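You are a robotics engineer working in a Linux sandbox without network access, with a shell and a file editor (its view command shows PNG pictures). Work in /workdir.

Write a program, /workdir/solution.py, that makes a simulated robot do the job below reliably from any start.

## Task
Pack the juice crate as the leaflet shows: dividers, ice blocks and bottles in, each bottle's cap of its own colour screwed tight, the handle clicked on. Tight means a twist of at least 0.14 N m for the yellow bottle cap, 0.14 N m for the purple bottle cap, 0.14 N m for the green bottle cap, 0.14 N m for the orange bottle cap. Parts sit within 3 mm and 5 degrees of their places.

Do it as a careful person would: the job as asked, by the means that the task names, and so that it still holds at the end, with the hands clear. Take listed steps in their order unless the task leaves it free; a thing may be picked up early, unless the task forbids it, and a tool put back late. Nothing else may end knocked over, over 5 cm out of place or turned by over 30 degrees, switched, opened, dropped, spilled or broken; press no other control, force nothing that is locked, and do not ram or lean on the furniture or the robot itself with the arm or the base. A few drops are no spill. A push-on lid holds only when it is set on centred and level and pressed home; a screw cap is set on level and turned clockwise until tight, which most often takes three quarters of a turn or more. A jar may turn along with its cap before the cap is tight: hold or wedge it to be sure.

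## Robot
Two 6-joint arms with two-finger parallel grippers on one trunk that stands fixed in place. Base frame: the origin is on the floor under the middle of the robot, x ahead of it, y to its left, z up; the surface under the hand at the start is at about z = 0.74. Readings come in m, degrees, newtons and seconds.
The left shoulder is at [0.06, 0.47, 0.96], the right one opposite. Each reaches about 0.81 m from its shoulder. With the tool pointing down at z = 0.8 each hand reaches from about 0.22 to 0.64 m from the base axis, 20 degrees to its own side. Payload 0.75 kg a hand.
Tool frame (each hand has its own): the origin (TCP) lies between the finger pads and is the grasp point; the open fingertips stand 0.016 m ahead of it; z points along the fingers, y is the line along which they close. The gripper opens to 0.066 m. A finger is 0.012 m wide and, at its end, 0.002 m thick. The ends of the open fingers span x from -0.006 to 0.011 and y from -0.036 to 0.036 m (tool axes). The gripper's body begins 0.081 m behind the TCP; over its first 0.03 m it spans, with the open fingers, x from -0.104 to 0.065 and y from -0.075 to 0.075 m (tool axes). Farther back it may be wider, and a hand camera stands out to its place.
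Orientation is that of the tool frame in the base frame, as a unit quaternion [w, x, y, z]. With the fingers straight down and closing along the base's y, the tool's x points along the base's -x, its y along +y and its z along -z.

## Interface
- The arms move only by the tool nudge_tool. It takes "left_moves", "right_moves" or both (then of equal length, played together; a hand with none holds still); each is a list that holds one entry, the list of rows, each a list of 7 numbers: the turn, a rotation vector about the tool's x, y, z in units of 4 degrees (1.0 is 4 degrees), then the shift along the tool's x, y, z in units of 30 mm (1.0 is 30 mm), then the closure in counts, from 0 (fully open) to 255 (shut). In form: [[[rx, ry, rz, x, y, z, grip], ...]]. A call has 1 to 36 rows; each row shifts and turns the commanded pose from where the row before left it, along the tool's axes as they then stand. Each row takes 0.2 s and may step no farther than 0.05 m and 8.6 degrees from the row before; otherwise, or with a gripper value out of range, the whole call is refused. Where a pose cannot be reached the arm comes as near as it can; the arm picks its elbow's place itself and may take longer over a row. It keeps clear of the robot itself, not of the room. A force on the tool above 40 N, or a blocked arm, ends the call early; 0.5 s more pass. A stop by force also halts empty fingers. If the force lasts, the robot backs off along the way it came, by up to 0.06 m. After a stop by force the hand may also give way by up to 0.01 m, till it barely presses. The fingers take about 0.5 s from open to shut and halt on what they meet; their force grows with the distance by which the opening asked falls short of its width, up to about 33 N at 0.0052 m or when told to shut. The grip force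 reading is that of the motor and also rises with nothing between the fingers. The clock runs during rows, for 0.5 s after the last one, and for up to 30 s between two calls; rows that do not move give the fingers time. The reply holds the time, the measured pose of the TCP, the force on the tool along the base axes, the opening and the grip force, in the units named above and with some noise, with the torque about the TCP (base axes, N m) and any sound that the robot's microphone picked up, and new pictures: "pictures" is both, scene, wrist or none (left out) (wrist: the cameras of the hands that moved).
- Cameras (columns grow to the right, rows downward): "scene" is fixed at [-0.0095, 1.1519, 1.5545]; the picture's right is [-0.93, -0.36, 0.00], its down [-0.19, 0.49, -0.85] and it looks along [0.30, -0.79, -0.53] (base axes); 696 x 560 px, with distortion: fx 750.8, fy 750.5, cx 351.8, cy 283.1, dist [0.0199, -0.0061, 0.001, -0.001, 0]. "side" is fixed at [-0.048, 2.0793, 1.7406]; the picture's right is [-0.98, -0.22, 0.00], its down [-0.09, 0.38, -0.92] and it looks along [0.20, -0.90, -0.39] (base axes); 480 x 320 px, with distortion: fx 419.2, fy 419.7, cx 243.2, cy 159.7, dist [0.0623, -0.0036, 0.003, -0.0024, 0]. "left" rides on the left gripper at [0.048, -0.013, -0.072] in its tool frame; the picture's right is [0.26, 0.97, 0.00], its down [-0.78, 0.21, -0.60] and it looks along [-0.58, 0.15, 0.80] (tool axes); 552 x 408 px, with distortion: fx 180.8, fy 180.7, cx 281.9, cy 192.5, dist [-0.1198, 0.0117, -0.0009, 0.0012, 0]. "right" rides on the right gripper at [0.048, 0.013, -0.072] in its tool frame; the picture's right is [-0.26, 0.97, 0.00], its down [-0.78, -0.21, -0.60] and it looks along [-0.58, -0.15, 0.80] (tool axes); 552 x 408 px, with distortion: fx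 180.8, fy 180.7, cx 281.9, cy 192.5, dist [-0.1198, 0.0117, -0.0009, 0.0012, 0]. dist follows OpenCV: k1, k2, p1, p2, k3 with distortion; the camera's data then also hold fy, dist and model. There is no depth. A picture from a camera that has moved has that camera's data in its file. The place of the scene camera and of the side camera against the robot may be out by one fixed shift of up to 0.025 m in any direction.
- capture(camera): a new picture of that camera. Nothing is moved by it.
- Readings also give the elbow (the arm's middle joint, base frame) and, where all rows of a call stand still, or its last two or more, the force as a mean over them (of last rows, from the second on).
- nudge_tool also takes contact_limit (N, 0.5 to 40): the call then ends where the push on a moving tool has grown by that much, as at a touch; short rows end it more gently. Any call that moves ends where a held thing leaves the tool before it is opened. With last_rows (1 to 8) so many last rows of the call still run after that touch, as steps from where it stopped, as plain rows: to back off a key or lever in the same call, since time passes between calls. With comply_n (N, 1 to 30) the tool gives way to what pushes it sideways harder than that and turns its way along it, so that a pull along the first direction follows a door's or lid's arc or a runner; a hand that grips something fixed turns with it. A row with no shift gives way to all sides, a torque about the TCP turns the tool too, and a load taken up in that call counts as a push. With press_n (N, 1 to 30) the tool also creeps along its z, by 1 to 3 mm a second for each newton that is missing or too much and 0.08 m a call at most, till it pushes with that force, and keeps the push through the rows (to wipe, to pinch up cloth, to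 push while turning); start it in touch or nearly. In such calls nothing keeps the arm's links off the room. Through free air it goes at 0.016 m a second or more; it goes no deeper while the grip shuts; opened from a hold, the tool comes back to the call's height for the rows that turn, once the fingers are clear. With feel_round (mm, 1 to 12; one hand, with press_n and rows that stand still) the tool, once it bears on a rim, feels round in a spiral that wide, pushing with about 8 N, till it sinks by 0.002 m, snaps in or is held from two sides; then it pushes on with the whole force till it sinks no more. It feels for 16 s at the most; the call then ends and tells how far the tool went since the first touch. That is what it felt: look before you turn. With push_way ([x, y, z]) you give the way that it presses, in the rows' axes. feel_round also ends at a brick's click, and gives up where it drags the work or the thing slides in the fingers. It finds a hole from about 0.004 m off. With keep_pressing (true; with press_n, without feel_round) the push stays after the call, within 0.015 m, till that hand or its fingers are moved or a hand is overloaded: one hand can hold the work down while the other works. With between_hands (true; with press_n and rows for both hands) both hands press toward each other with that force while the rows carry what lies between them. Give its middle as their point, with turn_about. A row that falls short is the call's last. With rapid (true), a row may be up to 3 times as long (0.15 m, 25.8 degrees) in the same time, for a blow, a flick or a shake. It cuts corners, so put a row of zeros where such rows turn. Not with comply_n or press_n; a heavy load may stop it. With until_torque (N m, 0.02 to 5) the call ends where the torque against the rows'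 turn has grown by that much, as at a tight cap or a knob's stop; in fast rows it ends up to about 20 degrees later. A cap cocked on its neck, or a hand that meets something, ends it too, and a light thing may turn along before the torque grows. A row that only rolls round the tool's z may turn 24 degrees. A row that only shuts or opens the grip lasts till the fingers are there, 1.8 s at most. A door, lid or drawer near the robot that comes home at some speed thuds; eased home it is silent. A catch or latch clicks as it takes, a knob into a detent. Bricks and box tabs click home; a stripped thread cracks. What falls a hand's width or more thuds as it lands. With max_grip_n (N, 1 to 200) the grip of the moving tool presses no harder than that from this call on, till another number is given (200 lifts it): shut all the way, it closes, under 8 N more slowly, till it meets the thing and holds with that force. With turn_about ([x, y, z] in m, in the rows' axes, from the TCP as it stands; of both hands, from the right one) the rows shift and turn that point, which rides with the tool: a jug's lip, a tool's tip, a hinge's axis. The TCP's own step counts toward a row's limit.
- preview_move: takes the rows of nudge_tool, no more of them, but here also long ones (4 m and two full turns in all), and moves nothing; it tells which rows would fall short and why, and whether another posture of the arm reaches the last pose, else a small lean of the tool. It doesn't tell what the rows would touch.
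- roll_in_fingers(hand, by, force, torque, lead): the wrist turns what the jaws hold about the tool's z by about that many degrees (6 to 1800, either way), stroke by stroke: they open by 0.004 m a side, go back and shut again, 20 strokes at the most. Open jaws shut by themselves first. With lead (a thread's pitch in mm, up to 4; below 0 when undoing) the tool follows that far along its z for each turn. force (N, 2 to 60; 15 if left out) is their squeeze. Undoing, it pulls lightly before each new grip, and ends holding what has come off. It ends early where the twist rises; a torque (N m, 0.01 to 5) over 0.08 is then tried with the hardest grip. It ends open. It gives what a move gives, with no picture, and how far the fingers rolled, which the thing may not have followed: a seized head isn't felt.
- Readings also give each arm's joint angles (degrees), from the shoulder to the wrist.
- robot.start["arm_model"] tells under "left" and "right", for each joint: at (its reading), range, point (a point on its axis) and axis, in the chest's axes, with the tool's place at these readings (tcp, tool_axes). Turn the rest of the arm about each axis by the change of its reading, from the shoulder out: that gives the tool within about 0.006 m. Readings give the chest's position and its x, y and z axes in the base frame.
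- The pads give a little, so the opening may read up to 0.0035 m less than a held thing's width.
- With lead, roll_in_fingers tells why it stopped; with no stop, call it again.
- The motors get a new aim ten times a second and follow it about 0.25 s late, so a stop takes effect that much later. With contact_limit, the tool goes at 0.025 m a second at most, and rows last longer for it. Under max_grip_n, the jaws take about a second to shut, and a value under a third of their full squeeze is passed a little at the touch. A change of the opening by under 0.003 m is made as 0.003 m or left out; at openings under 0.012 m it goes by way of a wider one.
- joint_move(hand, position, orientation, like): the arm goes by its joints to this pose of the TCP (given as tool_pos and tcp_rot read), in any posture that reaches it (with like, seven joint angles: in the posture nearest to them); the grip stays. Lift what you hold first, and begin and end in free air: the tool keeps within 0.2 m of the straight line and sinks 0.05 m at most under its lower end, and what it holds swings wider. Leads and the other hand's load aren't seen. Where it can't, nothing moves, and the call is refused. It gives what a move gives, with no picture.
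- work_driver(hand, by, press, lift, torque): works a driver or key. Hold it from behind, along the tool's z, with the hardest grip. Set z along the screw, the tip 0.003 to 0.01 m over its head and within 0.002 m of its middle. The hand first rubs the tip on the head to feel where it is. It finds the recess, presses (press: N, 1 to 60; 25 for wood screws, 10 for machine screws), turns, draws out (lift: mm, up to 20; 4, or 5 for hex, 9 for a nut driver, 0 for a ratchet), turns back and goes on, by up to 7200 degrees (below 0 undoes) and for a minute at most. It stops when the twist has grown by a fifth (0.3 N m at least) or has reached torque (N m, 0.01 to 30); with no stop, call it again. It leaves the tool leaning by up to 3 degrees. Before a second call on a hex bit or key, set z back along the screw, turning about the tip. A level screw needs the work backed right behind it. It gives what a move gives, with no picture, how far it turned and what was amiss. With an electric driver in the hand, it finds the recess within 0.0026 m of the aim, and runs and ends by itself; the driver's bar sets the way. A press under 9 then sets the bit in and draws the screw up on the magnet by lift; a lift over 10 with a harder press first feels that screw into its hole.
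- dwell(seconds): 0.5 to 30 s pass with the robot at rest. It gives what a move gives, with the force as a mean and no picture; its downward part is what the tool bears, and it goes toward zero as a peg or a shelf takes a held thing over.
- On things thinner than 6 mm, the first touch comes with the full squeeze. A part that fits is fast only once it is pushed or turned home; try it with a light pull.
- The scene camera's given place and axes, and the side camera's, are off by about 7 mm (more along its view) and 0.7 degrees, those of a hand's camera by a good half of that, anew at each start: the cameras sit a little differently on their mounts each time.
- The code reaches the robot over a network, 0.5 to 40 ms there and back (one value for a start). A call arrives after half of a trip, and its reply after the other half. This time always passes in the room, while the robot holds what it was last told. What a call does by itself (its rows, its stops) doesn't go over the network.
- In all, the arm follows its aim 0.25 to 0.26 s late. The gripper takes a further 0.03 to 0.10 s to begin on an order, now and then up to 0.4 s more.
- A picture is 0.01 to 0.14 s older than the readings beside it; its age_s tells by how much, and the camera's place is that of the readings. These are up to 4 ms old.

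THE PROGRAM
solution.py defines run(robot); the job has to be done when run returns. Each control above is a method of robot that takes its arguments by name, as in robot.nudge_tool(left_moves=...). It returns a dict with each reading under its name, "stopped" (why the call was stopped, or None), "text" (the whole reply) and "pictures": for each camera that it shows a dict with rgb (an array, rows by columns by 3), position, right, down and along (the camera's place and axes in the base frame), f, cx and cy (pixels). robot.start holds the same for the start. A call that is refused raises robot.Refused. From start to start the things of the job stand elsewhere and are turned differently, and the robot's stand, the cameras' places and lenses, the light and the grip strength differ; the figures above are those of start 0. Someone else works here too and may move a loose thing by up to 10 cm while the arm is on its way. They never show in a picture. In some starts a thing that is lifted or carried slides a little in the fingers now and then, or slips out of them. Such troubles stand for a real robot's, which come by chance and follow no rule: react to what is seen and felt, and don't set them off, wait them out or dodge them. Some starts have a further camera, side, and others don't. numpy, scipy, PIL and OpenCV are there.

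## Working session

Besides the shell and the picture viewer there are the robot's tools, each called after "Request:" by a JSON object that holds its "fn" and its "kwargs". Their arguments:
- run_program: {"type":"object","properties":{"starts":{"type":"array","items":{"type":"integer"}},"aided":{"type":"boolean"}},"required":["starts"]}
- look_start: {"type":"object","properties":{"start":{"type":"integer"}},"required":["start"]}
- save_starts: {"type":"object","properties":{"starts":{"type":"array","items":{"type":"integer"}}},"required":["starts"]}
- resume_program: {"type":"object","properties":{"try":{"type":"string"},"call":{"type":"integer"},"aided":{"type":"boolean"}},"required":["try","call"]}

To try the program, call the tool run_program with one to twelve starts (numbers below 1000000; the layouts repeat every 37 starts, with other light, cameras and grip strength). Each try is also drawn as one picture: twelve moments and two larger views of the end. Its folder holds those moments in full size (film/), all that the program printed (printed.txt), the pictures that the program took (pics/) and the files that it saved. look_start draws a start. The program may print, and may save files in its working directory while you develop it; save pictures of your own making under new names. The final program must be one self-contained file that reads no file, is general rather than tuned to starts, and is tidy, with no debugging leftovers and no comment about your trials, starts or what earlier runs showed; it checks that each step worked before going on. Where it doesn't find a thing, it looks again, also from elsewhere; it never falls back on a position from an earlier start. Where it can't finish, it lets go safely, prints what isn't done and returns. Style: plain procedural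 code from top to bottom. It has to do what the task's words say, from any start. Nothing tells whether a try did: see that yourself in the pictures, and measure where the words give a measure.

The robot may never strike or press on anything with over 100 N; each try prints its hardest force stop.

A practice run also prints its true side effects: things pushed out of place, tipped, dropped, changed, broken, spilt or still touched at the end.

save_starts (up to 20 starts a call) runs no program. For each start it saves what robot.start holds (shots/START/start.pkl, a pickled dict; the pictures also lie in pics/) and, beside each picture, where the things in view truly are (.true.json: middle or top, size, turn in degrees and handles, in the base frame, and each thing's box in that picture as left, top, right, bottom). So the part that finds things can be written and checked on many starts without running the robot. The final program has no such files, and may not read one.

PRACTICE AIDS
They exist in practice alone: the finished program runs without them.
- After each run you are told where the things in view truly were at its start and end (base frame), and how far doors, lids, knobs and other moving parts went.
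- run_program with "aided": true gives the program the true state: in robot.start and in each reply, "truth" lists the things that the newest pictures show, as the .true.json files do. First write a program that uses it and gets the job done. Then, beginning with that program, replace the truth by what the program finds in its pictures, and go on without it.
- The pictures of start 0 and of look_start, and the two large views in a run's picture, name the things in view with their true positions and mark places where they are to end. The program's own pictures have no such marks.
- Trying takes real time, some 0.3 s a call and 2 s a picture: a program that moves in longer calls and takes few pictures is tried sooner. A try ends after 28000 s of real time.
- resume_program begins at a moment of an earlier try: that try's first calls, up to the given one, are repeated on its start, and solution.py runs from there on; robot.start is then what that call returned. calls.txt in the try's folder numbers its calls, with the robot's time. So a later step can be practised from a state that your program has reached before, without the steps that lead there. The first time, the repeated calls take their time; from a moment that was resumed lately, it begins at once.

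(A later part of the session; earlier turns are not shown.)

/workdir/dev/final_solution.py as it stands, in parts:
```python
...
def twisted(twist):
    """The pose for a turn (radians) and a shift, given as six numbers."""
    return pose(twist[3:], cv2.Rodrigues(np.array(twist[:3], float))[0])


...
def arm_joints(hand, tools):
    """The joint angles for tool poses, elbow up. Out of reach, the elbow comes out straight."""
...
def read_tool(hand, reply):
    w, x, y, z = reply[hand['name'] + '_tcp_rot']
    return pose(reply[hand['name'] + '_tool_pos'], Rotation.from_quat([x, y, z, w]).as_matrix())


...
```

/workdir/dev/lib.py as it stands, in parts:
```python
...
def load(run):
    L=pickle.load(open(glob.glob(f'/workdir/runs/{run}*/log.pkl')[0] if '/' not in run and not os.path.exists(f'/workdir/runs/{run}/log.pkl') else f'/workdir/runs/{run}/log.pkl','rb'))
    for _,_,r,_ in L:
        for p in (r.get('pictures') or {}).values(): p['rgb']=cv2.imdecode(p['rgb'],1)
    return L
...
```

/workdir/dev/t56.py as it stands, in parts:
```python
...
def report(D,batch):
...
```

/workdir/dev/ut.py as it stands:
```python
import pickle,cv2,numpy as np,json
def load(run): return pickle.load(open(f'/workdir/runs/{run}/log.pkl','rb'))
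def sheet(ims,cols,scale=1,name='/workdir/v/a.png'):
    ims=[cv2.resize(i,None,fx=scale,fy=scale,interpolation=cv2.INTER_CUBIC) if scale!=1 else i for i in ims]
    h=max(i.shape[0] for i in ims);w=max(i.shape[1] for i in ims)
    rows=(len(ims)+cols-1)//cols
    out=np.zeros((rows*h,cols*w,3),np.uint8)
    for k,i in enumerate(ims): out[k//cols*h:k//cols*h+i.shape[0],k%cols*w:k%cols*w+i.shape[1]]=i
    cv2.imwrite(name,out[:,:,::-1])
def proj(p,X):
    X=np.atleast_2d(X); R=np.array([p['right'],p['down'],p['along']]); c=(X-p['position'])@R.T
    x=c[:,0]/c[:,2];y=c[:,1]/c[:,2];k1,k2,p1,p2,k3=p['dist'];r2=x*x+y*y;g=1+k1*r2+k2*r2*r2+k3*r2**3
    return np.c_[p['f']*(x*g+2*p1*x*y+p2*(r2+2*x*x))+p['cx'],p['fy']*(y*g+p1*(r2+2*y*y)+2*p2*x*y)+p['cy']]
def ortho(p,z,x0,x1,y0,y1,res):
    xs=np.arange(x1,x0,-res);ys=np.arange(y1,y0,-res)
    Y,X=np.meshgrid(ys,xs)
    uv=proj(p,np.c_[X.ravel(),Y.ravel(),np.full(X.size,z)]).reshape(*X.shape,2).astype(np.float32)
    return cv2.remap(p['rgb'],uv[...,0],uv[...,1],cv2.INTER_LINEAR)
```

View /workdir/v/b.png

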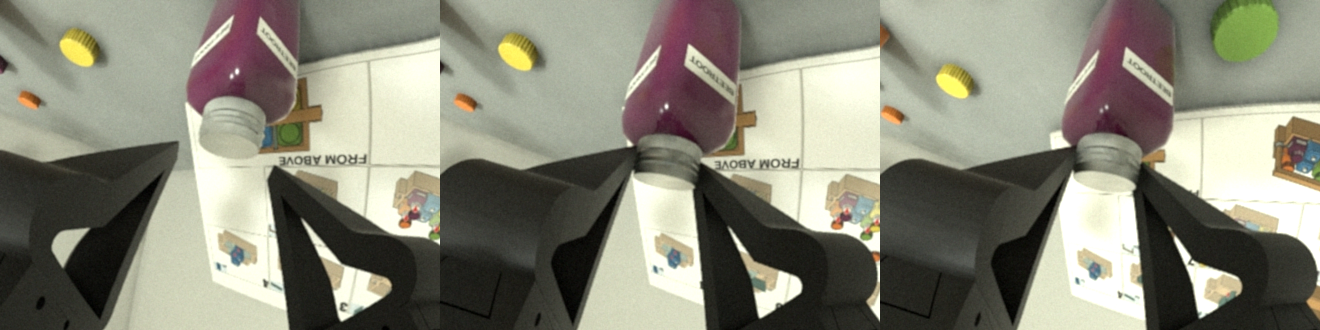

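```bash
cd /workdir/dev; grep -l "blocked" /workdir/runs/0[2-4]*/notes.txt | wc -l; ls -d /workdir/runs/0[2-4]*/notes.txt | wc -l; cat > t57.py <<'E'
from lib import *
for f in sorted(glob.glob('/workdir/runs/0[34]*/notes.txt')):
    N=[n for n in open(f) if 'blocked' in n and 'stopped in row' in n]
    if not N: continue
    L=pickle.load(open(f[:-9]+'log.pkl','rb'))
    for n in N:
        i=int(n.split()[0]);k=int(n.split()[5]);h='left' if 'left_moves' in L[i][1] else 'right';r=L[i][2];rows=np.array(L[i][1][h+'_moves'][0])
        hand=dict(name=h,shoulder=np.array([.06,.47 if h=='left' else -.47,.96]));T=read_tool(hand,L[i-1][2]);J=[arm_joints(hand,T)]
        for row in rows[:k]: T=T@twisted(np.r_[np.radians(row[:3]*4),row[3:6]*0.03]);J.append(arm_joints(hand,T))
        held=[(a,t) for a,t in L[i+1][3]['things'].items() if t['parent']==h]
        tr=[(x['name'],x['centre'][2],x.get('tilt')) for x in r.get('truth') or [] if held and held[0][1]['pose'] is not None and np.linalg.norm(np.array(x['centre'][:2])-held[0][1]['pose'][:2,3])<0.02]
        print(f[14:-10],i,h,'row',k,'of',len(rows),'joints',arm_joints(hand,read_tool(hand,r)).round(),'max step',np.abs(np.diff(J,axis=0)).max(0).round(),'force',r[h+'_force'],held and held[0][0],tr)
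E
python t57.py
```

```text
4
76
035_start90 199 right row 15 of 29 joints [  4.  46.  70.  55.  55. -91.] max step [ 3.  3.  8.  9.  5. 12.] force [-3.6, 0.7, -1.8] purple bottle [('beetroot juice bottle', 0.803, 3)]
039_start141 416 right row 17 of 22 joints [ -21.   29.  103.   21.   51. -103.] max step [ 1.  1.  2.  3.  3. 10.] force [0.1, 0.2, -0.4] [] []
039_start141 418 right row 3 of 7 joints [ -20.   25.  100.   19.   59. -108.] max step [1. 3. 2. 1. 2. 8.] force [2.8, -1.4, -0.8] [] []
039_start141 420 right row 3 of 6 joints [ -20.   22.   97.   18.   66. -111.] max step [1. 4. 2. 1. 1. 8.] force [2.9, -1.2, -0.8] [] []
039_start141 422 right row 4 of 8 joints [ -20.   22.   93.   17.   71. -118.] max step [1. 3. 1. 0. 1. 5.] force [0.3, -0.5, -0.6] [] []
039_start141 424 right row 4 of 9 joints [ -19.   21.   89.   16.   77. -120.] max step [1. 3. 2. 0. 2. 3.] force [-0.8, 0.0, -1.2] [] []
043_start201 202 right row 14 of 23 joints [  20.   27.  106.   72.   36. -104.] max step [ 2.  6. 13. 11.  6. 14.] force [-2.5, -0.5, -1.1] purple bottle [('beetroot juice bottle', 0.802, 2)]
```

```bash
cd /workdir/dev; cat > /workdir/solution.py <<'E'
import pickle, numpy as np, cv2
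from scipy.spatial.transform import Rotation
def run(robot):
    L = pickle.load(open('/workdir/runs/043_start201/log.pkl', 'rb'))
    rows = L[202][1]['right_moves'][0]
    w, x, y, z = robot.start['right_tcp_rot']; R = Rotation.from_quat([x, y, z, w]).as_matrix()
    def show(tag, r): print(tag, r['stopped'], r['right_tool_pos'], [(t['centre'], t.get('tilt')) for t in r.get('truth', []) if t['name'] == 'beetroot juice bottle'])
    show('start', L[201][2])
    back = (R.T @ np.array([-0.007, -0.005, 0.03]) / 0.03).tolist()
    show('raised', robot.nudge_tool(right_moves=[[[0, 0, 0, *back, 255], [0, 0, 0, 0, 0, 0, 255]]], pictures='wrist'))
    show('carried', robot.nudge_tool(right_moves=[rows], pictures='wrist'))
E
```

```text
(no output)
```

Request:
{"fn": "resume_program", "kwargs": {"try": "043_start201", "call": 201, "aided": true}}

```text
start 201: the program ran to its end; ended at 471 s after 2 calls; force stops 0; side effects: jc beetroot is still touched; picture: runs/047_start201/film.png
truly, at the start (base frame, m): juice crate middle [0.564, -0.091, 0.78], turned -89.0 degrees; short divider middle [0.456, 0.183, 0.775], turned -57.0 degrees; short divider middle [0.491, 0.206, 0.775], turned -57.0 degrees; long divider middle [0.526, 0.229, 0.775], turned -57.0 degrees; ice block middle [0.428, -0.065, 0.792], turned 48.0 degrees; ice block middle [0.344, 0.045, 0.792], turned -14.0 degrees; lemon juice bottle middle [0.469, -0.478, 0.8], turned 96.0 degrees; beetroot juice bottle middle [0.681, -0.062, 0.8], turned 123.0 degrees; apple juice bottle middle [0.673, -0.296, 0.8], turned -63.0 degrees; carrot juice bottle middle [0.484, -0.336, 0.8], turned -41.0 degrees; yellow bottle cap middle [0.379, -0.442, 0.748], turned 72.0 degrees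; purple bottle cap middle [0.597, -0.289, 0.748], turned 152.0 degrees; green bottle cap middle [0.46, 0.079, 0.748], turned 175.0 degrees; orange bottle cap middle [0.362, -0.167, 0.748], turned -111.0 degrees; carrying handle middle [0.484, 0.371, 0.804], turned 19.0 degrees; divider rack middle [0.491, 0.206, 0.751], turned -57.0 degrees
truly, at the end (base frame, m): juice crate middle [0.383, 0.011, 0.78], turned -89.0 degrees; short divider middle [0.382, 0.04, 0.777], turned 1.0 degrees; short divider middle [0.383, -0.017, 0.777], turned 1.0 degrees; long divider middle [0.383, 0.011, 0.777], turned -89.0 degrees; ice block middle [0.41, 0.013, 0.8], turned 1.0 degrees; ice block middle [0.355, 0.012, 0.8], turned 90.0 degrees; lemon juice bottle middle [0.412, -0.044, 0.808], turned -179.0 degrees; beetroot juice bottle middle [0.364, -0.28, 0.823], turned -178.0 degrees; apple juice bottle middle [0.358, -0.044, 0.808], turned 1.0 degrees; carrot juice bottle middle [0.484, -0.336, 0.8], turned -41.0 degrees; yellow bottle cap middle [0.379, -0.442, 0.748], turned 72.0 degrees; purple bottle cap middle [0.597, -0.289, 0.748], turned 152.0 degrees; green bottle cap middle [0.344, 0.249, 0.748], turned 175.0 degrees; orange bottle cap middle [0.362, -0.167, 0.748], turned -111.0 degrees; carrying handle middle [0.484, 0.371, 0.804], turned 19.0 degrees; divider rack middle [0.491, 0.206, 0.751], turned -57.0 degrees
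start None [0.6776, -0.0611, 0.8746] [([0.678, -0.064, 0.81], 2)]
raised stopped in row 2 (right hand): the arm was blocked; the commanded pose is now the measured one [0.6692, -0.066, 0.8644] [([0.671, -0.069, 0.801], 1)]
carried None [0.3638, -0.2824, 0.8812] [([0.364, -0.28, 0.823], 3)]
```

```bash
cd /workdir/dev; cp final_solution.py ../solution.py; md5sum ../solution.py /workdir/runs/045_start233/solution.py
```

```text
6b1616197556efe2ce3d1366bcee4f5d  ../solution.py
6b1616197556efe2ce3d1366bcee4f5d  /workdir/runs/045_start233/solution.py
```

Request:
{"fn": "run_program", "kwargs": {"starts": [220,221,222,223,224,225,226,227,228,229,230,231]}}

```text
start 220: the program ran to its end; ended at 1401 s after 535 calls; force stops 0; side effects: none; picture: runs/048_start220/film.png
truly, at the start (base frame, m): juice crate middle [0.455, 0.009, 0.78], turned -100.0 degrees; short divider middle [0.551, 0.312, 0.775], turned -99.0 degrees; short divider middle [0.592, 0.306, 0.775], turned -99.0 degrees; long divider middle [0.634, 0.299, 0.775], turned -99.0 degrees; ice block middle [0.627, 0.149, 0.792], turned -157.0 degrees; ice block middle [0.391, 0.243, 0.792], turned 92.0 degrees; lemon juice bottle middle [0.415, -0.199, 0.8], turned 128.0 degrees; beetroot juice bottle middle [0.705, -0.253, 0.8], turned -85.0 degrees; apple juice bottle middle [0.353, -0.405, 0.8], turned -45.0 degrees; carrot juice bottle middle [0.593, -0.387, 0.8], turned 127.0 degrees; yellow bottle cap middle [0.316, -0.212, 0.748], turned -5.0 degrees; purple bottle cap middle [0.318, 0.129, 0.748], turned 162.0 degrees; green bottle cap middle [0.518, 0.196, 0.748], turned 37.0 degrees; orange bottle cap middle [0.519, -0.183, 0.748], turned -63.0 degrees; carrying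 handle middle [0.401, 0.415, 0.804], turned 11.0 degrees; divider rack middle [0.592, 0.306, 0.751], turned -99.0 degrees
truly, at the end (base frame, m): juice crate middle [0.36, 0.005, 0.78], turned -114.0 degrees; short divider middle [0.371, 0.031, 0.777], turned 156.0 degrees; short divider middle [0.348, -0.02, 0.777], turned -24.0 degrees; long divider middle [0.359, 0.006, 0.777], turned -114.0 degrees; ice block middle [0.386, -0.007, 0.8], turned -114.0 degrees; ice block middle [0.334, 0.017, 0.8], turned 65.0 degrees; lemon juice bottle middle [0.357, 0.068, 0.808], turned 156.0 degrees; beetroot juice bottle middle [0.309, -0.035, 0.808], turned -115.0 degrees; apple juice bottle middle [0.41, 0.045, 0.808], turned 65.0 degrees; carrot juice bottle middle [0.361, -0.059, 0.808], turned 154.0 degrees; yellow bottle cap middle [0.357, 0.068, 0.863], turned -85.0 degrees; purple bottle cap middle [0.309, -0.035, 0.863], turned 35.0 degrees; green bottle cap middle [0.41, 0.045, 0.863], turned 107.0 degrees; orange bottle cap middle [0.361, -0.059, 0.863], turned 25.0 degrees; carrying handle middle [0.36, 0.005, 0.87], turned -114.0 degrees; divider rack middle [0.592, 0.306, 0.751], turned -99.0 degrees

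start 221: the program ran to its end; ended at 1416 s after 550 calls; force stops 0; side effects: none; picture: runs/048_start221/film.png
truly, at the start (base frame, m): juice crate middle [0.473, 0.034, 0.78], turned 16.0 degrees; short divider middle [0.439, 0.245, 0.775], turned -86.0 degrees; short divider middle [0.481, 0.248, 0.775], turned -86.0 degrees; long divider middle [0.522, 0.251, 0.775], turned -86.0 degrees; ice block middle [0.325, 0.192, 0.792], turned 48.0 degrees; ice block middle [0.353, 0.312, 0.792], turned -42.0 degrees; lemon juice bottle middle [0.437, -0.304, 0.8], turned 85.0 degrees; beetroot juice bottle middle [0.621, -0.282, 0.8], turned 50.0 degrees; apple juice bottle middle [0.522, -0.331, 0.8], turned -85.0 degrees; carrot juice bottle middle [0.355, -0.374, 0.8], turned 161.0 degrees; yellow bottle cap middle [0.239, 0.214, 0.748], turned -147.0 degrees; purple bottle cap middle [0.324, -0.162, 0.748], turned -8.0 degrees; green bottle cap middle [0.487, -0.105, 0.748], turned 99.0 degrees; orange bottle cap middle [0.277, -0.02, 0.748], turned 68.0 degrees; carrying handle middle [0.444, 0.415, 0.804], turned 3.0 degrees; divider rack middle [0.481, 0.248, 0.751], turned -86.0 degrees
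truly, at the end (base frame, m): juice crate middle [0.319, 0.01, 0.78], turned 68.0 degrees; short divider middle [0.329, 0.036, 0.777], turned -22.0 degrees; short divider middle [0.308, -0.016, 0.777], turned -22.0 degrees; long divider middle [0.319, 0.01, 0.777], turned -112.0 degrees; ice block middle [0.291, 0.021, 0.8], turned 68.0 degrees; ice block middle [0.345, -0.001, 0.8], turned -112.0 degrees; lemon juice bottle middle [0.324, -0.053, 0.808], turned 158.0 degrees; beetroot juice bottle middle [0.368, 0.053, 0.808], turned 71.0 degrees; apple juice bottle middle [0.27, -0.031, 0.808], turned 157.0 degrees; carrot juice bottle middle [0.313, 0.073, 0.808], turned -112.0 degrees; yellow bottle cap middle [0.324, -0.053, 0.863], turned -46.0 degrees; purple bottle cap middle [0.368, 0.053, 0.863], turned -85.0 degrees; green bottle cap middle [0.27, -0.031, 0.863], turned 111.0 degrees; orange bottle cap middle [0.313, 0.073, 0.863], turned -9.0 degrees; carrying handle middle [0.319, 0.01, 0.87], turned -112.0 degrees; divider rack middle [0.477, 0.249, 0.751], turned -86.0 degrees

start 222: the program ran to its end; ended at 1466 s after 527 calls; force stops 0; side effects: none; picture: runs/048_start222/film.png
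truly, at the start (base frame, m): juice crate middle [0.516, -0.005, 0.78], turned -179.0 degrees; short divider middle [0.463, 0.234, 0.775], turned -105.0 degrees; short divider middle [0.504, 0.223, 0.775], turned -105.0 degrees; long divider middle [0.544, 0.211, 0.775], turned -105.0 degrees; ice block middle [0.533, 0.524, 0.792], turned -147.0 degrees; ice block middle [0.309, 0.42, 0.792], turned 22.0 degrees; lemon juice bottle middle [0.514, -0.182, 0.8], turned 7.0 degrees; beetroot juice bottle middle [0.403, -0.352, 0.8], turned -16.0 degrees; apple juice bottle middle [0.591, -0.408, 0.8], turned -127.0 degrees; carrot juice bottle middle [0.33, -0.298, 0.8], turned -168.0 degrees; yellow bottle cap middle [0.319, -0.062, 0.748], turned 84.0 degrees; purple bottle cap middle [0.399, -0.191, 0.748], turned 66.0 degrees; green bottle cap middle [0.359, 0.22, 0.748], turned -174.0 degrees; orange bottle cap middle [0.479, -0.404, 0.748], turned 169.0 degrees; carrying handle middle [0.566, 0.362, 0.804], turned -7.0 degrees; divider rack middle [0.504, 0.223, 0.751], turned -105.0 degrees
truly, at the end (base frame, m): juice crate middle [0.339, 0.018, 0.78], turned -124.0 degrees; short divider middle [0.355, 0.041, 0.777], turned -34.0 degrees; short divider middle [0.323, -0.005, 0.777], turned -34.0 degrees; long divider middle [0.339, 0.018, 0.777], turned -124.0 degrees; ice block middle [0.317, 0.034, 0.8], turned -125.0 degrees; ice block middle [0.364, 0.002, 0.8], turned 56.0 degrees; lemon juice bottle middle [0.33, -0.044, 0.808], turned -35.0 degrees; beetroot juice bottle middle [0.395, 0.048, 0.808], turned -37.0 degrees; apple juice bottle middle [0.283, -0.011, 0.808], turned -127.0 degrees; carrot juice bottle middle [0.348, 0.081, 0.808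], turned -125.0 degrees; yellow bottle cap middle [0.33, -0.044, 0.863], turned 84.0 degrees; purple bottle cap middle [0.395, 0.048, 0.863], turned -3.0 degrees; green bottle cap middle [0.283, -0.011, 0.863], turned 35.0 degrees; orange bottle cap middle [0.348, 0.081, 0.863], turned 139.0 degrees; carrying handle middle [0.339, 0.018, 0.87], turned -125.0 degrees; divider rack middle [0.502, 0.223, 0.751], turned -105.0 degrees
Trying again, as the purple bottle is not where it was.
Trying again, as the purple bottle is not where it was.

start 223: the program ran to its end; ended at 1429 s after 544 calls; force stops 0; side effects: none; picture: runs/048_start223/film.png
truly, at the start (base frame, m): juice crate middle [0.471, -0.054, 0.78], turned 80.0 degrees; short divider middle [0.49, 0.342, 0.775], turned -118.0 degrees; short divider middle [0.527, 0.322, 0.775], turned -118.0 degrees; long divider middle [0.565, 0.303, 0.775], turned -118.0 degrees; ice block middle [0.662, 0.275, 0.792], turned -68.0 degrees; ice block middle [0.582, 0.181, 0.792], turned 78.0 degrees; lemon juice bottle middle [0.414, -0.345, 0.8], turned 166.0 degrees; beetroot juice bottle middle [0.592, -0.388, 0.8], turned 6.0 degrees; apple juice bottle middle [0.663, -0.292, 0.8], turned -60.0 degrees; carrot juice bottle middle [0.492, -0.288, 0.8], turned -170.0 degrees; yellow bottle cap middle [0.622, -0.137, 0.748], turned -162.0 degrees; purple bottle cap middle [0.336, -0.007, 0.748], turned 178.0 degrees; green bottle cap middle [0.347, 0.181, 0.748], turned -169.0 degrees; orange bottle cap middle [0.292, -0.158, 0.748], turned 30.0 degrees; carrying handle middle [0.566, 0.457, 0.804], turned 12.0 degrees
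truly, at the end (base frame, m): juice crate middle [0.347, 0.013, 0.78], turned 66.0 degrees; short divider middle [0.358, 0.039, 0.777], turned 156.0 degrees; short divider middle [0.336, -0.012, 0.777], turned -24.0 degrees; long divider middle [0.347, 0.013, 0.777], turned -114.0 degrees; ice block middle [0.373, 0.002, 0.8], turned -113.0 degrees; ice block middle [0.322, 0.025, 0.8], turned 66.0 degrees; lemon juice bottle middle [0.35, -0.05, 0.808], turned 156.0 degrees; beetroot juice bottle middle [0.396, 0.053, 0.808], turned 68.0 degrees; apple juice bottle middle [0.298, -0.027, 0.808], turned -23.0 degrees; carrot juice bottle middle [0.345, 0.076, 0.808], turned -116.0 degrees; yellow bottle cap middle [0.35, -0.05, 0.863], turned 179.0 degrees; purple bottle cap middle [0.396, 0.053, 0.863], turned 97.0 degrees; green bottle cap middle [0.298, -0.027, 0.863], turned 9.0 degrees; orange bottle cap middle [0.345, 0.076, 0.863], turned 128.0 degrees; carrying handle middle [0.347, 0.013, 0.87], turned -114.0 degrees; divider rack middle [0.525, 0.323, 0.751], turned -118.0 degrees

start 224: the program ran to its end; ended at 1386 s after 533 calls; force stops 0; side effects: none; picture: runs/048_start224/film.png
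truly, at the start (base frame, m): juice crate middle [0.544, 0.02, 0.78], turned -87.0 degrees; short divider middle [0.422, 0.248, 0.775], turned -92.0 degrees; short divider middle [0.464, 0.246, 0.775], turned -92.0 degrees; long divider middle [0.506, 0.244, 0.775], turned -92.0 degrees; ice block middle [0.524, 0.503, 0.792], turned -141.0 degrees; ice block middle [0.328, 0.205, 0.792], turned -100.0 degrees; lemon juice bottle middle [0.573, -0.278, 0.8], turned -96.0 degrees; beetroot juice bottle middle [0.333, -0.115, 0.8], turned -108.0 degrees; apple juice bottle middle [0.478, -0.331, 0.8], turned -165.0 degrees; carrot juice bottle middle [0.337, -0.308, 0.8], turned 19.0 degrees; yellow bottle cap middle [0.296, 0.14, 0.748], turned 171.0 degrees; purple bottle cap middle [0.606, -0.369, 0.748], turned -22.0 degrees; green bottle cap middle [0.455, -0.204, 0.748], turned -173.0 degrees; orange bottle cap middle [0.34, 0.069, 0.748], turned -123.0 degrees; carrying handle middle [0.523, 0.388, 0.804], turned 3.0 degrees; divider rack middle [0.464, 0.246, 0.751], turned -92.0 degrees
truly, at the end (base frame, m): juice crate middle [0.354, 0.005, 0.78], turned -111.0 degrees; short divider middle [0.364, 0.031, 0.777], turned -21.0 degrees; short divider middle [0.344, -0.021, 0.777], turned -21.0 degrees; long divider middle [0.353, 0.005, 0.777], turned -111.0 degrees; ice block middle [0.382, -0.005, 0.8], turned 159.0 degrees; ice block middle [0.327, 0.013, 0.8], turned -110.0 degrees; lemon juice bottle middle [0.348, 0.068, 0.808], turned -22.0 degrees; beetroot juice bottle middle [0.306, -0.039, 0.808], turned -22.0 degrees; apple juice bottle middle [0.401, 0.049, 0.808], turned 158.0 degrees; carrot juice bottle middle [0.361, -0.059, 0.808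], turned 68.0 degrees; yellow bottle cap middle [0.348, 0.068, 0.863], turned 122.0 degrees; purple bottle cap middle [0.306, -0.039, 0.863], turned 21.0 degrees; green bottle cap middle [0.401, 0.049, 0.863], turned 139.0 degrees; orange bottle cap middle [0.361, -0.059, 0.863], turned -80.0 degrees; carrying handle middle [0.354, 0.005, 0.87], turned -111.0 degrees; divider rack middle [0.463, 0.246, 0.751], turned -92.0 degrees
Trying again, as the first ice block has slipped out.
Trying again, as the purple bottle has slipped out.

start 225: the program ran to its end; ended at 1588 s after 641 calls; force stops 0; side effects: none; picture: runs/048_start225/film.png
truly, at the start (base frame, m): juice crate middle [0.533, 0.014, 0.78], turned -87.0 degrees; short divider middle [0.492, 0.303, 0.775], turned -92.0 degrees; short divider middle [0.534, 0.302, 0.775], turned -92.0 degrees; long divider middle [0.576, 0.3, 0.775], turned -92.0 degrees; ice block middle [0.302, 0.105, 0.792], turned 174.0 degrees; ice block middle [0.424, 0.199, 0.792], turned 71.0 degrees; lemon juice bottle middle [0.496, -0.352, 0.8], turned -81.0 degrees; beetroot juice bottle middle [0.536, -0.173, 0.8], turned 1.0 degrees; apple juice bottle middle [0.341, -0.03, 0.8], turned -108.0 degrees; carrot juice bottle middle [0.473, -0.467, 0.8], turned -118.0 degrees; yellow bottle cap middle [0.511, 0.176, 0.748], turned -13.0 degrees; purple bottle cap middle [0.405, 0.042, 0.748], turned 84.0 degrees; green bottle cap middle [0.377, 0.111, 0.748], turned -142.0 degrees; orange bottle cap middle [0.353, -0.374, 0.748], turned 154.0 degrees; carrying handle middle [0.437, 0.475, 0.804], turned 15.0 degrees; divider rack middle [0.534, 0.302, 0.751], turned -92.0 degrees
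truly, at the end (base frame, m): juice crate middle [0.322, 0.003, 0.78], turned -107.0 degrees; short divider middle [0.33, 0.03, 0.777], turned 164.0 degrees; short divider middle [0.314, -0.024, 0.777], turned 163.0 degrees; long divider middle [0.322, 0.003, 0.777], turned -107.0 degrees; ice block middle [0.349, -0.005, 0.8], turned 74.0 degrees; ice block middle [0.295, 0.01, 0.8], turned -17.0 degrees; lemon juice bottle middle [0.311, 0.064, 0.808], turned -16.0 degrees; beetroot juice bottle middle [0.278, -0.043, 0.808], turned -16.0 degrees; apple juice bottle middle [0.367, 0.049, 0.808], turned -16.0 degrees; carrot juice bottle middle [0.334, -0.059, 0.808], turned -107.0 degrees; yellow bottle cap middle [0.311, 0.064, 0.863], turned 96.0 degrees; purple bottle cap middle [0.278, -0.043, 0.863], turned 133.0 degrees; green bottle cap middle [0.367, 0.049, 0.863], turned -62.0 degrees; orange bottle cap middle [0.334, -0.059, 0.863], turned -96.0 degrees; carrying handle middle [0.322, 0.003, 0.87], turned -107.0 degrees; divider rack middle [0.53, 0.302, 0.751], turned -92.0 degrees
Trying again, as the purple bottle is not where it was.

start 226: the program ran to its end; ended at 1686 s after 693 calls; force stops 0; side effects: none; picture: runs/048_start226/film.png
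truly, at the start (base frame, m): juice crate middle [0.475, 0.054, 0.78], turned 90.0 degrees; short divider middle [0.568, 0.273, 0.775], turned -84.0 degrees; short divider middle [0.609, 0.278, 0.775], turned -84.0 degrees; long divider middle [0.651, 0.282, 0.775], turned -84.0 degrees; ice block middle [0.418, 0.325, 0.792], turned 2.0 degrees; ice block middle [0.402, 0.515, 0.792], turned 117.0 degrees; lemon juice bottle middle [0.592, -0.453, 0.8], turned -107.0 degrees; beetroot juice bottle middle [0.413, -0.155, 0.8], turned 144.0 degrees; apple juice bottle middle [0.684, -0.214, 0.8], turned 66.0 degrees; carrot juice bottle middle [0.548, -0.137, 0.8], turned 169.0 degrees; yellow bottle cap middle [0.322, -0.334, 0.748], turned -93.0 degrees; purple bottle cap middle [0.351, -0.015, 0.748], turned -101.0 degrees; green bottle cap middle [0.317, -0.112, 0.748], turned 2.0 degrees; orange bottle cap middle [0.365, 0.14, 0.748], turned 89.0 degrees; carrying handle middle [0.434, 0.419, 0.804], turned -10.0 degrees; divider rack middle [0.609, 0.278, 0.751], turned -84.0 degrees
truly, at the end (base frame, m): juice crate middle [0.334, 0.007, 0.78], turned 78.0 degrees; short divider middle [0.34, 0.035, 0.777], turned -12.0 degrees; short divider middle [0.328, -0.02, 0.777], turned -12.0 degrees; long divider middle [0.333, 0.008, 0.777], turned -102.0 degrees; ice block middle [0.307, 0.013, 0.8], turned -13.0 degrees; ice block middle [0.362, 0.001, 0.8], turned 167.0 degrees; lemon juice bottle middle [0.318, 0.069, 0.808], turned -102.0 degrees; beetroot juice bottle middle [0.294, -0.042, 0.808], turned 79.0 degrees; apple juice bottle middle [0.373, 0.056, 0.808], turned 79.0 degrees; carrot juice bottle middle [0.35, -0.055, 0.808], turned 166.0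 degrees; yellow bottle cap middle [0.318, 0.069, 0.863], turned 19.0 degrees; purple bottle cap middle [0.294, -0.042, 0.863], turned -48.0 degrees; green bottle cap middle [0.373, 0.056, 0.863], turned 113.0 degrees; orange bottle cap middle [0.35, -0.055, 0.863], turned -8.0 degrees; carrying handle middle [0.334, 0.007, 0.87], turned -102.0 degrees; divider rack middle [0.608, 0.278, 0.751], turned -85.0 degrees
Trying again, as the crate is not where it was.
Trying again, as the green bottle is not where it was.

start 227: the program ran to its end; ended at 1422 s after 559 calls; force stops 0; side effects: none; picture: runs/048_start227/film.png
truly, at the start (base frame, m): juice crate middle [0.57, -0.009, 0.78], turned 104.0 degrees; short divider middle [0.485, 0.259, 0.775], turned -107.0 degrees; short divider middle [0.525, 0.247, 0.775], turned -107.0 degrees; long divider middle [0.566, 0.235, 0.775], turned -107.0 degrees; ice block middle [0.408, -0.015, 0.792], turned -155.0 degrees; ice block middle [0.334, 0.329, 0.792], turned 116.0 degrees; lemon juice bottle middle [0.408, -0.434, 0.8], turned 130.0 degrees; beetroot juice bottle middle [0.359, -0.303, 0.8], turned 65.0 degrees; apple juice bottle middle [0.503, -0.349, 0.8], turned 6.0 degrees; carrot juice bottle middle [0.55, -0.18, 0.8], turned 102.0 degrees; yellow bottle cap middle [0.278, 0.062, 0.748], turned -97.0 degrees; purple bottle cap middle [0.424, -0.221, 0.748], turned -23.0 degrees; green bottle cap middle [0.358, -0.166, 0.748], turned 80.0 degrees; orange bottle cap middle [0.414, 0.124, 0.748], turned -138.0 degrees; carrying handle middle [0.57, 0.459, 0.804], turned -34.0 degrees; divider rack middle [0.525, 0.247, 0.751], turned -107.0 degrees
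truly, at the end (base frame, m): juice crate middle [0.335, 0.008, 0.78], turned 80.0 degrees; short divider middle [0.34, 0.036, 0.777], turned -10.0 degrees; short divider middle [0.33, -0.019, 0.777], turned -10.0 degrees; long divider middle [0.334, 0.009, 0.777], turned -101.0 degrees; ice block middle [0.308, 0.012, 0.8], turned 170.0 degrees; ice block middle [0.364, 0.004, 0.8], turned 170.0 degrees; lemon juice bottle middle [0.316, 0.069, 0.808], turned -101.0 degrees; beetroot juice bottle middle [0.295, -0.042, 0.808], turned -9.0 degrees; apple juice bottle middle [0.374, 0.06, 0.808], turned 79.0 degrees; carrot juice bottle middle [0.353, -0.052, 0.808], turned 78.0 degrees; yellow bottle cap middle [0.316, 0.069, 0.863], turned -102.0 degrees; purple bottle cap middle [0.295, -0.042, 0.863], turned 31.0 degrees; green bottle cap middle [0.374, 0.06, 0.863], turned 15.0 degrees; orange bottle cap middle [0.353, -0.052, 0.863], turned -83.0 degrees; carrying handle middle [0.335, 0.008, 0.87], turned -101.0 degrees; divider rack middle [0.524, 0.247, 0.751], turned -107.0 degrees

start 228: the program ran to its end; ended at 1437 s after 566 calls; force stops 0; side effects: none; picture: runs/048_start228/film.png
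truly, at the start (base frame, m): juice crate middle [0.441, 0.035, 0.78], turned 87.0 degrees; short divider middle [0.6, 0.274, 0.775], turned -113.0 degrees; short divider middle [0.638, 0.258, 0.775], turned -113.0 degrees; long divider middle [0.677, 0.241, 0.775], turned -113.0 degrees; ice block middle [0.304, 0.27, 0.792], turned 118.0 degrees; ice block middle [0.303, 0.048, 0.792], turned -60.0 degrees; lemon juice bottle middle [0.438, -0.288, 0.8], turned -73.0 degrees; beetroot juice bottle middle [0.559, -0.147, 0.8], turned -24.0 degrees; apple juice bottle middle [0.52, -0.486, 0.8], turned -176.0 degrees; carrot juice bottle middle [0.406, -0.182, 0.8], turned 101.0 degrees; yellow bottle cap middle [0.44, 0.201, 0.748], turned 62.0 degrees; purple bottle cap middle [0.306, -0.334, 0.748], turned -149.0 degrees; green bottle cap middle [0.303, -0.179, 0.748], turned -72.0 degrees; orange bottle cap middle [0.59, -0.292, 0.748], turned 13.0 degrees; carrying handle middle [0.528, 0.46, 0.804], turned 25.0 degrees; divider rack middle [0.638, 0.258, 0.751], turned -113.0 degrees
truly, at the end (base frame, m): juice crate middle [0.323, 0.003, 0.78], turned 76.0 degrees; short divider middle [0.329, 0.031, 0.777], turned 166.0 degrees; short divider middle [0.316, -0.024, 0.777], turned 166.0 degrees; long divider middle [0.322, 0.004, 0.777], turned 76.0 degrees; ice block middle [0.351, -0.004, 0.8], turned 76.0 degrees; ice block middle [0.295, 0.01, 0.8], turned -14.0 degrees; lemon juice bottle middle [0.309, 0.065, 0.808], turned -14.0 degrees; beetroot juice bottle middle [0.281, -0.044, 0.808], turned -15.0 degrees; apple juice bottle middle [0.364, 0.053, 0.808], turned -105.0 degrees; carrot juice bottle middle [0.336, -0.059, 0.808], turned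 73.0 degrees; yellow bottle cap middle [0.309, 0.065, 0.863], turned 155.0 degrees; purple bottle cap middle [0.281, -0.044, 0.863], turned -130.0 degrees; green bottle cap middle [0.364, 0.053, 0.863], turned -140.0 degrees; orange bottle cap middle [0.336, -0.059, 0.863], turned 61.0 degrees; carrying handle middle [0.323, 0.003, 0.87], turned -104.0 degrees
Trying again, as the yellow cap is not where it was.
Trying again, as the yellow cap is not where it was.

start 229: the program ran to its end; ended at 1483 s after 571 calls; force stops 0; side effects: none; picture: runs/048_start229/film.png
truly, at the start (base frame, m): juice crate middle [0.487, 0.041, 0.78], turned -91.0 degrees; short divider middle [0.426, 0.262, 0.775], turned -64.0 degrees; short divider middle [0.463, 0.28, 0.775], turned -64.0 degrees; long divider middle [0.501, 0.298, 0.775], turned -64.0 degrees; ice block middle [0.339, 0.019, 0.792], turned 85.0 degrees; ice block middle [0.363, 0.153, 0.792], turned -129.0 degrees; lemon juice bottle middle [0.475, -0.256, 0.8], turned -149.0 degrees; beetroot juice bottle middle [0.732, -0.301, 0.8], turned 120.0 degrees; apple juice bottle middle [0.584, -0.348, 0.8], turned 174.0 degrees; carrot juice bottle middle [0.634, -0.162, 0.8], turned 140.0 degrees; yellow bottle cap middle [0.302, 0.229, 0.748], turned 86.0 degrees; purple bottle cap middle [0.597, 0.113, 0.748], turned 60.0 degrees; green bottle cap middle [0.359, -0.137, 0.748], turned -77.0 degrees; orange bottle cap middle [0.308, -0.06, 0.748], turned -27.0 degrees; carrying handle middle [0.554, 0.474, 0.804], turned 8.0 degrees; divider rack middle [0.463, 0.28, 0.751], turned -64.0 degrees
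truly, at the end (base frame, m): juice crate middle [0.35, 0.001, 0.78], turned -104.0 degrees; short divider middle [0.357, 0.028, 0.777], turned -14.0 degrees; short divider middle [0.343, -0.026, 0.777], turned -14.0 degrees; long divider middle [0.35, 0.002, 0.777], turned -104.0 degrees; ice block middle [0.378, -0.006, 0.8], turned -15.0 degrees; ice block middle [0.323, 0.008, 0.8], turned -104.0 degrees; lemon juice bottle middle [0.335, 0.063, 0.808], turned -105.0 degrees; beetroot juice bottle middle [0.308, -0.047, 0.808], turned 76.0 degrees; apple juice bottle middle [0.393, 0.049, 0.808], turned 167.0 degrees; carrot juice bottle middle [0.363, -0.06, 0.808], turned 76.0 degrees; yellow bottle cap middle [0.335, 0.063, 0.863], turned 136.0 degrees; purple bottle cap middle [0.308, -0.047, 0.863], turned -7.0 degrees; green bottle cap middle [0.393, 0.049, 0.863], turned -144.0 degrees; orange bottle cap middle [0.363, -0.06, 0.863], turned -36.0 degrees; carrying handle middle [0.35, 0.001, 0.87], turned -104.0 degrees; divider rack middle [0.464, 0.28, 0.751], turned -64.0 degrees
Trying again, as the yellow bottle is not where it was.

start 230: the program ran to its end; ended at 1689 s after 659 calls; force stops 0; side effects: none; picture: runs/048_start230/film.png
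truly, at the start (base frame, m): juice crate middle [0.59, -0.031, 0.78], turned 39.0 degrees; short divider middle [0.574, 0.327, 0.775], turned -108.0 degrees; short divider middle [0.614, 0.314, 0.775], turned -108.0 degrees; long divider middle [0.654, 0.301, 0.775], turned -108.0 degrees; ice block middle [0.434, 0.201, 0.792], turned 11.0 degrees; ice block middle [0.447, 0.33, 0.792], turned 124.0 degrees; lemon juice bottle middle [0.478, -0.293, 0.8], turned 107.0 degrees; beetroot juice bottle middle [0.521, -0.395, 0.8], turned 155.0 degrees; apple juice bottle middle [0.371, -0.12, 0.8], turned 114.0 degrees; carrot juice bottle middle [0.703, -0.338, 0.8], turned 97.0 degrees; yellow bottle cap middle [0.621, -0.194, 0.748], turned -78.0 degrees; purple bottle cap middle [0.363, 0.057, 0.748], turned 56.0 degrees; green bottle cap middle [0.516, 0.145, 0.748], turned 164.0 degrees; orange bottle cap middle [0.371, -0.044, 0.748], turned 154.0 degrees; carrying handle middle [0.621, 0.473, 0.804], turned -27.0 degrees; divider rack middle [0.614, 0.314, 0.751], turned -108.0 degrees
truly, at the end (base frame, m): juice crate middle [0.387, -0.01, 0.78], turned 69.0 degrees; short divider middle [0.397, 0.016, 0.777], turned -21.0 degrees; short divider middle [0.377, -0.036, 0.777], turned 159.0 degrees; long divider middle [0.387, -0.01, 0.777], turned 69.0 degrees; ice block middle [0.415, -0.021, 0.8], turned 69.0 degrees; ice block middle [0.36, 0.0, 0.8], turned 69.0 degrees; lemon juice bottle middle [0.393, -0.074, 0.808], turned 158.0 degrees; beetroot juice bottle middle [0.435, 0.033, 0.808], turned 163.0 degrees; apple juice bottle middle [0.339, -0.052, 0.808], turned 159.0 degrees; carrot juice bottle middle [0.381, 0.053, 0.808], turned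 157.0 degrees; yellow bottle cap middle [0.393, -0.074, 0.863], turned -93.0 degrees; purple bottle cap middle [0.435, 0.033, 0.863], turned -59.0 degrees; green bottle cap middle [0.339, -0.052, 0.863], turned 148.0 degrees; orange bottle cap middle [0.381, 0.053, 0.863], turned 76.0 degrees; carrying handle middle [0.387, -0.01, 0.87], turned -111.0 degrees; divider rack middle [0.611, 0.315, 0.751], turned -108.0 degrees
Trying again, as the purple bottle has slipped out.
Trying again, as the purple bottle has slipped out.
Trying again, as the orange bottle has slipped out.
Trying again, as the purple cap is not where it was.
Trying again, as the purple cap is not where it was.

start 231: the program ran to its end; ended at 1406 s after 577 calls; force stops 0; side effects: none; picture: runs/048_start231/film.png
truly, at the start (base frame, m): juice crate middle [0.502, 0.02, 0.78], turned -90.0 degrees; short divider middle [0.519, 0.284, 0.775], turned -94.0 degrees; short divider middle [0.561, 0.282, 0.775], turned -94.0 degrees; long divider middle [0.603, 0.279, 0.775], turned -94.0 degrees; ice block middle [0.372, 0.123, 0.792], turned -115.0 degrees; ice block middle [0.306, 0.402, 0.792], turned 12.0 degrees; lemon juice bottle middle [0.526, -0.161, 0.8], turned -2.0 degrees; beetroot juice bottle middle [0.635, -0.005, 0.8], turned -130.0 degrees; apple juice bottle middle [0.682, -0.3, 0.8], turned 22.0 degrees; carrot juice bottle middle [0.41, -0.382, 0.8], turned 157.0 degrees; yellow bottle cap middle [0.457, 0.2, 0.748], turned -99.0 degrees; purple bottle cap middle [0.447, -0.266, 0.748], turned 125.0 degrees; green bottle cap middle [0.418, 0.281, 0.748], turned -117.0 degrees; orange bottle cap middle [0.449, -0.194, 0.748], turned 140.0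 degrees; carrying handle middle [0.479, 0.471, 0.804], turned 11.0 degrees; divider rack middle [0.561, 0.282, 0.751], turned -94.0 degrees
truly, at the end (base frame, m): juice crate middle [0.339, 0.006, 0.78], turned -105.0 degrees; short divider middle [0.347, 0.033, 0.777], turned -15.0 degrees; short divider middle [0.332, -0.021, 0.777], turned -15.0 degrees; long divider middle [0.339, 0.006, 0.777], turned -104.0 degrees; ice block middle [0.312, 0.013, 0.8], turned -105.0 degrees; ice block middle [0.367, -0.002, 0.8], turned -15.0 degrees; lemon juice bottle middle [0.325, 0.067, 0.808], turned -15.0 degrees; beetroot juice bottle middle [0.298, -0.042, 0.808], turned 166.0 degrees; apple juice bottle middle [0.381, 0.053, 0.808], turned 75.0 degrees; carrot juice bottle middle [0.352, -0.056, 0.808], turned 164.0 degrees; yellow bottle cap middle [0.325, 0.067, 0.863], turned -111.0 degrees; purple bottle cap middle [0.298, -0.042, 0.863], turned -35.0 degrees; green bottle cap middle [0.381, 0.053, 0.863], turned -38.0 degrees; orange bottle cap middle [0.352, -0.056, 0.863], turned -80.0 degrees; carrying handle middle [0.339, 0.006, 0.87], turned -105.0 degrees; divider rack middle [0.56, 0.282, 0.751], turned -94.0 degrees
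```

```bash
cd /workdir/dev; cat > t58.py <<'E'
from t56 import *
D={220:"360 5 -114;371 31 156;348 -20 -24;359 6 -114;386 -7 -114;334 17 65;357 68 156;309 -35 -115;410 45 65;361 -59 154;360 5 -114",
221:"319 10 68;329 36 -22;308 -16 -22;319 10 -112;291 21 68;345 -1 -112;324 -53 158;368 53 71;270 -31 157;313 73 -112;319 10 -112",
222:"339 18 -124;355 41 -34;323 -5 -34;339 18 -124;317 34 -125;364 2 56;330 -44 -35;395 48 -37;283 -11 -127;348 81 -125;339 18 -125",
223:"347 13 66;358 39 156;336 -12 -24;347 13 -114;373 2 -113;322 25 66;350 -50 156;396 53 68;298 -27 -23;345 76 -116;347 13 -114",
224:"354 5 -111;364 31 -21;344 -21 -21;353 5 -111;382 -5 159;327 13 -110;348 68 -22;306 -39 -22;401 49 158;361 -59 68;354 5 -111",
225:"322 3 -107;330 30 164;314 -24 163;322 3 -107;349 -5 74;295 10 -17;311 64 -16;278 -43 -16;367 49 -16;334 -59 -107;322 3 -107",
226:"334 7 78;340 35 -12;328 -20 -12;333 8 -102;307 13 -13;362 1 167;318 69 -102;294 -42 79;373 56 79;350 -55 166;334 7 -102",
227:"335 8 80;340 36 -10;330 -19 -10;334 9 -101;308 12 170;364 4 170;316 69 -101;295 -42 -9;374 60 79;353 -52 78;335 8 -101",
228:"323 3 76;329 31 166;316 -24 166;322 4 76;351 -4 76;295 10 -14;309 65 -14;281 -44 -15;364 53 -105;336 -59 73;323 3 -104",
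229:"350 1 -104;357 28 -14;343 -26 -14;350 2 -104;378 -6 -15;323 8 -104;335 63 -105;308 -47 76;393 49 167;363 -60 76;350 1 -104",
230:"387 -10 69;397 16 -21;377 -36 159;387 -10 69;415 -21 69;360 0 69;393 -74 158;435 33 163;339 -52 159;381 53 157;387 -10 -111",
231:"339 6 -105;347 33 -15;332 -21 -15;339 6 -104;312 13 -105;367 -2 -15;325 67 -15;298 -42 166;381 53 75;352 -56 164;339 6 -105"}
report(D,'048')
E
python t58.py; md5sum ../solution.py
```

```text
220 max 1.9 mm 2 deg [0.6 1.1 1.4 0.4 0.4 0.7 1.8 0.9 1.9 0. ] Y P G O ['--', '+-', '-+', '++']
221 max 1.7 mm 3 deg [0.8 0.5 0.  1.6 0.5 0.5 1.5 1.7 1.1 0. ] Y P G O ['--', '+-', '-+', '++']
222 max 2.4 mm 3 deg [0.6 0.6 0.  1.6 1.4 1.4 1.4 2.4 0.8 0. ] Y P G O ['++', '-+', '+-', '--']
223 max 1.2 mm 2 deg [0.6 1.2 0.  0.6 1.1 0.7 0.5 0.5 1.1 0. ] Y P G O ['--', '+-', '-+', '++']
224 max 2.2 mm 1 deg [0.6 0.6 1.  1.4 2.2 0.5 1.4 1.  1.  0. ] Y P G O ['--', '+-', '-+', '++']
225 max 1.9 mm 1 deg [0.4 0.4 0.  0.4 1.4 1.9 0.2 1.1 1.6 0. ] Y P G O ['--', '+-', '-+', '++']
226 max 1.4 mm 2 deg [0.1 0.9 1.4 0.9 0.1 0.3 0.9 1.1 0.3 0. ] Y P G O ['++', '-+', '+-', '--']
227 max 2.4 mm 2 deg [0.1 1.1 1.4 1.4 1.3 0.8 2.4 1.3 1.1 0. ] Y P G O ['++', '-+', '+-', '--']
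228 max 1.6 mm 3 deg [1.  0.7 1.4 0.4 0.4 0.2 1.5 1.6 0.9 0. ] Y P G O ['++', '-+', '+-', '--']
229 max 1.6 mm 1 deg [0.7 0.7 1.  0.4 0.7 1.2 0.7 1.6 1.5 0. ] Y P G O ['--', '+-', '-+', '++']
230 max 1.6 mm 4 deg [0.6 0.6 0.  1.6 0.4 0.6 1.  1.4 0.5 0. ] Y P G O ['--', '+-', '-+', '++']
231 max 1.9 mm 1 deg [0.8 0.6 0.  0.6 0.8 1.9 1.3 0.7 0.5 0. ] Y P G O ['--', '+-', '-+', '++']
6b1616197556efe2ce3d1366bcee4f5d  ../solution.py
```

View /workdir/v/a.png

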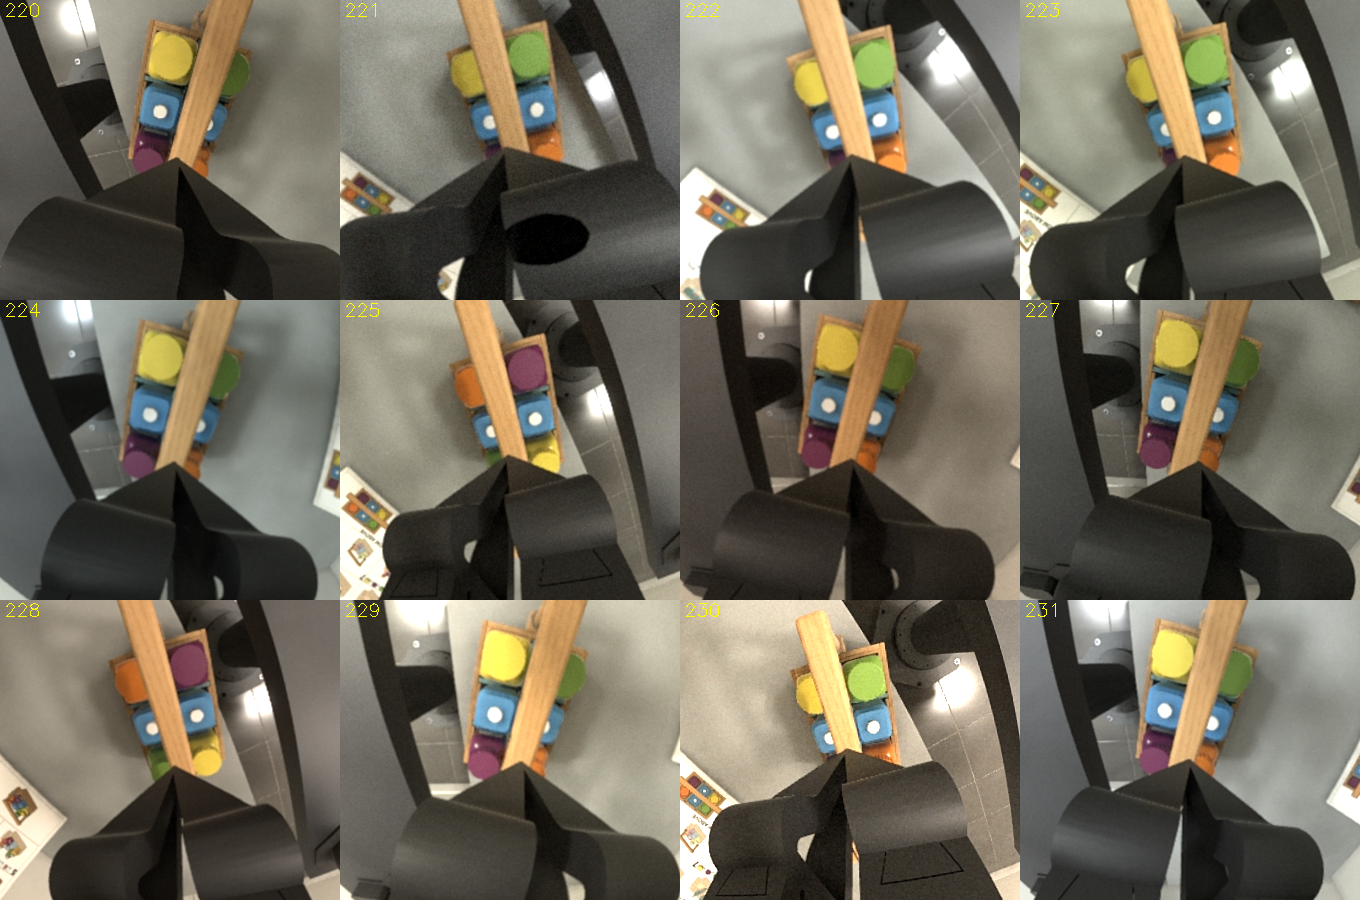

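```bash
cd /workdir; md5sum solution.py runs/048_start231/solution.py runs/045_start232/solution.py; python -m py_compile solution.py && echo compiles; grep -nE "^(import|from) " solution.py; grep -nE "print\(|open\(|pickle|truth|sleep|note\(|checkpoint" solution.py | cut -c1-140; grep -niE "(#|\"\"\").*\b(start [0-9]+|earlier run|debug|todo|practice)" solution.py; cat runs/045_*/printed.txt runs/048_*/printed.txt | sed -E 's/the (first |second |green |yellow |purple |orange |left |right )?/the /' | sort | uniq -c | sort -rn; grep -lE "not where|made out" runs/045_*/printed.txt runs/048_*/printed.txt | wc -l; grep -l slipped runs/045_*/printed.txt runs/048_*/printed.txt
```

```text
6b1616197556efe2ce3d1366bcee4f5d  solution.py
6b1616197556efe2ce3d1366bcee4f5d  runs/048_start231/solution.py
6b1616197556efe2ce3d1366bcee4f5d  runs/045_start232/solution.py
compiles
6:from itertools import product
8:import cv2
9:import numpy as np
10:from scipy.linalg import block_diag
11:from scipy.ndimage import map_coordinates
12:from scipy.spatial.transform import Rotation
2335:                print('Trying again, as %s.' % reason)
2383:        print('Stopped, as %s. Not done: %s.' % (trouble, ', '.join(step[0] for step in steps)))
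     13 Trying again, as the cap is not where it was.
      8 Trying again, as the bottle is not where it was.
      4 Trying again, as the bottle has slipped out.
      2 Trying again, as the ice block has slipped out.
      1 Trying again, as the crate is not where it was.
      1 Trying again, as the cap has slipped out.
      1 Trying again, as the cap cannot be made out.
      1 Trying again, as the arm was stopped on its way.
14
runs/045_start241/printed.txt
runs/048_start224/printed.txt
runs/048_start230/printed.txt
```

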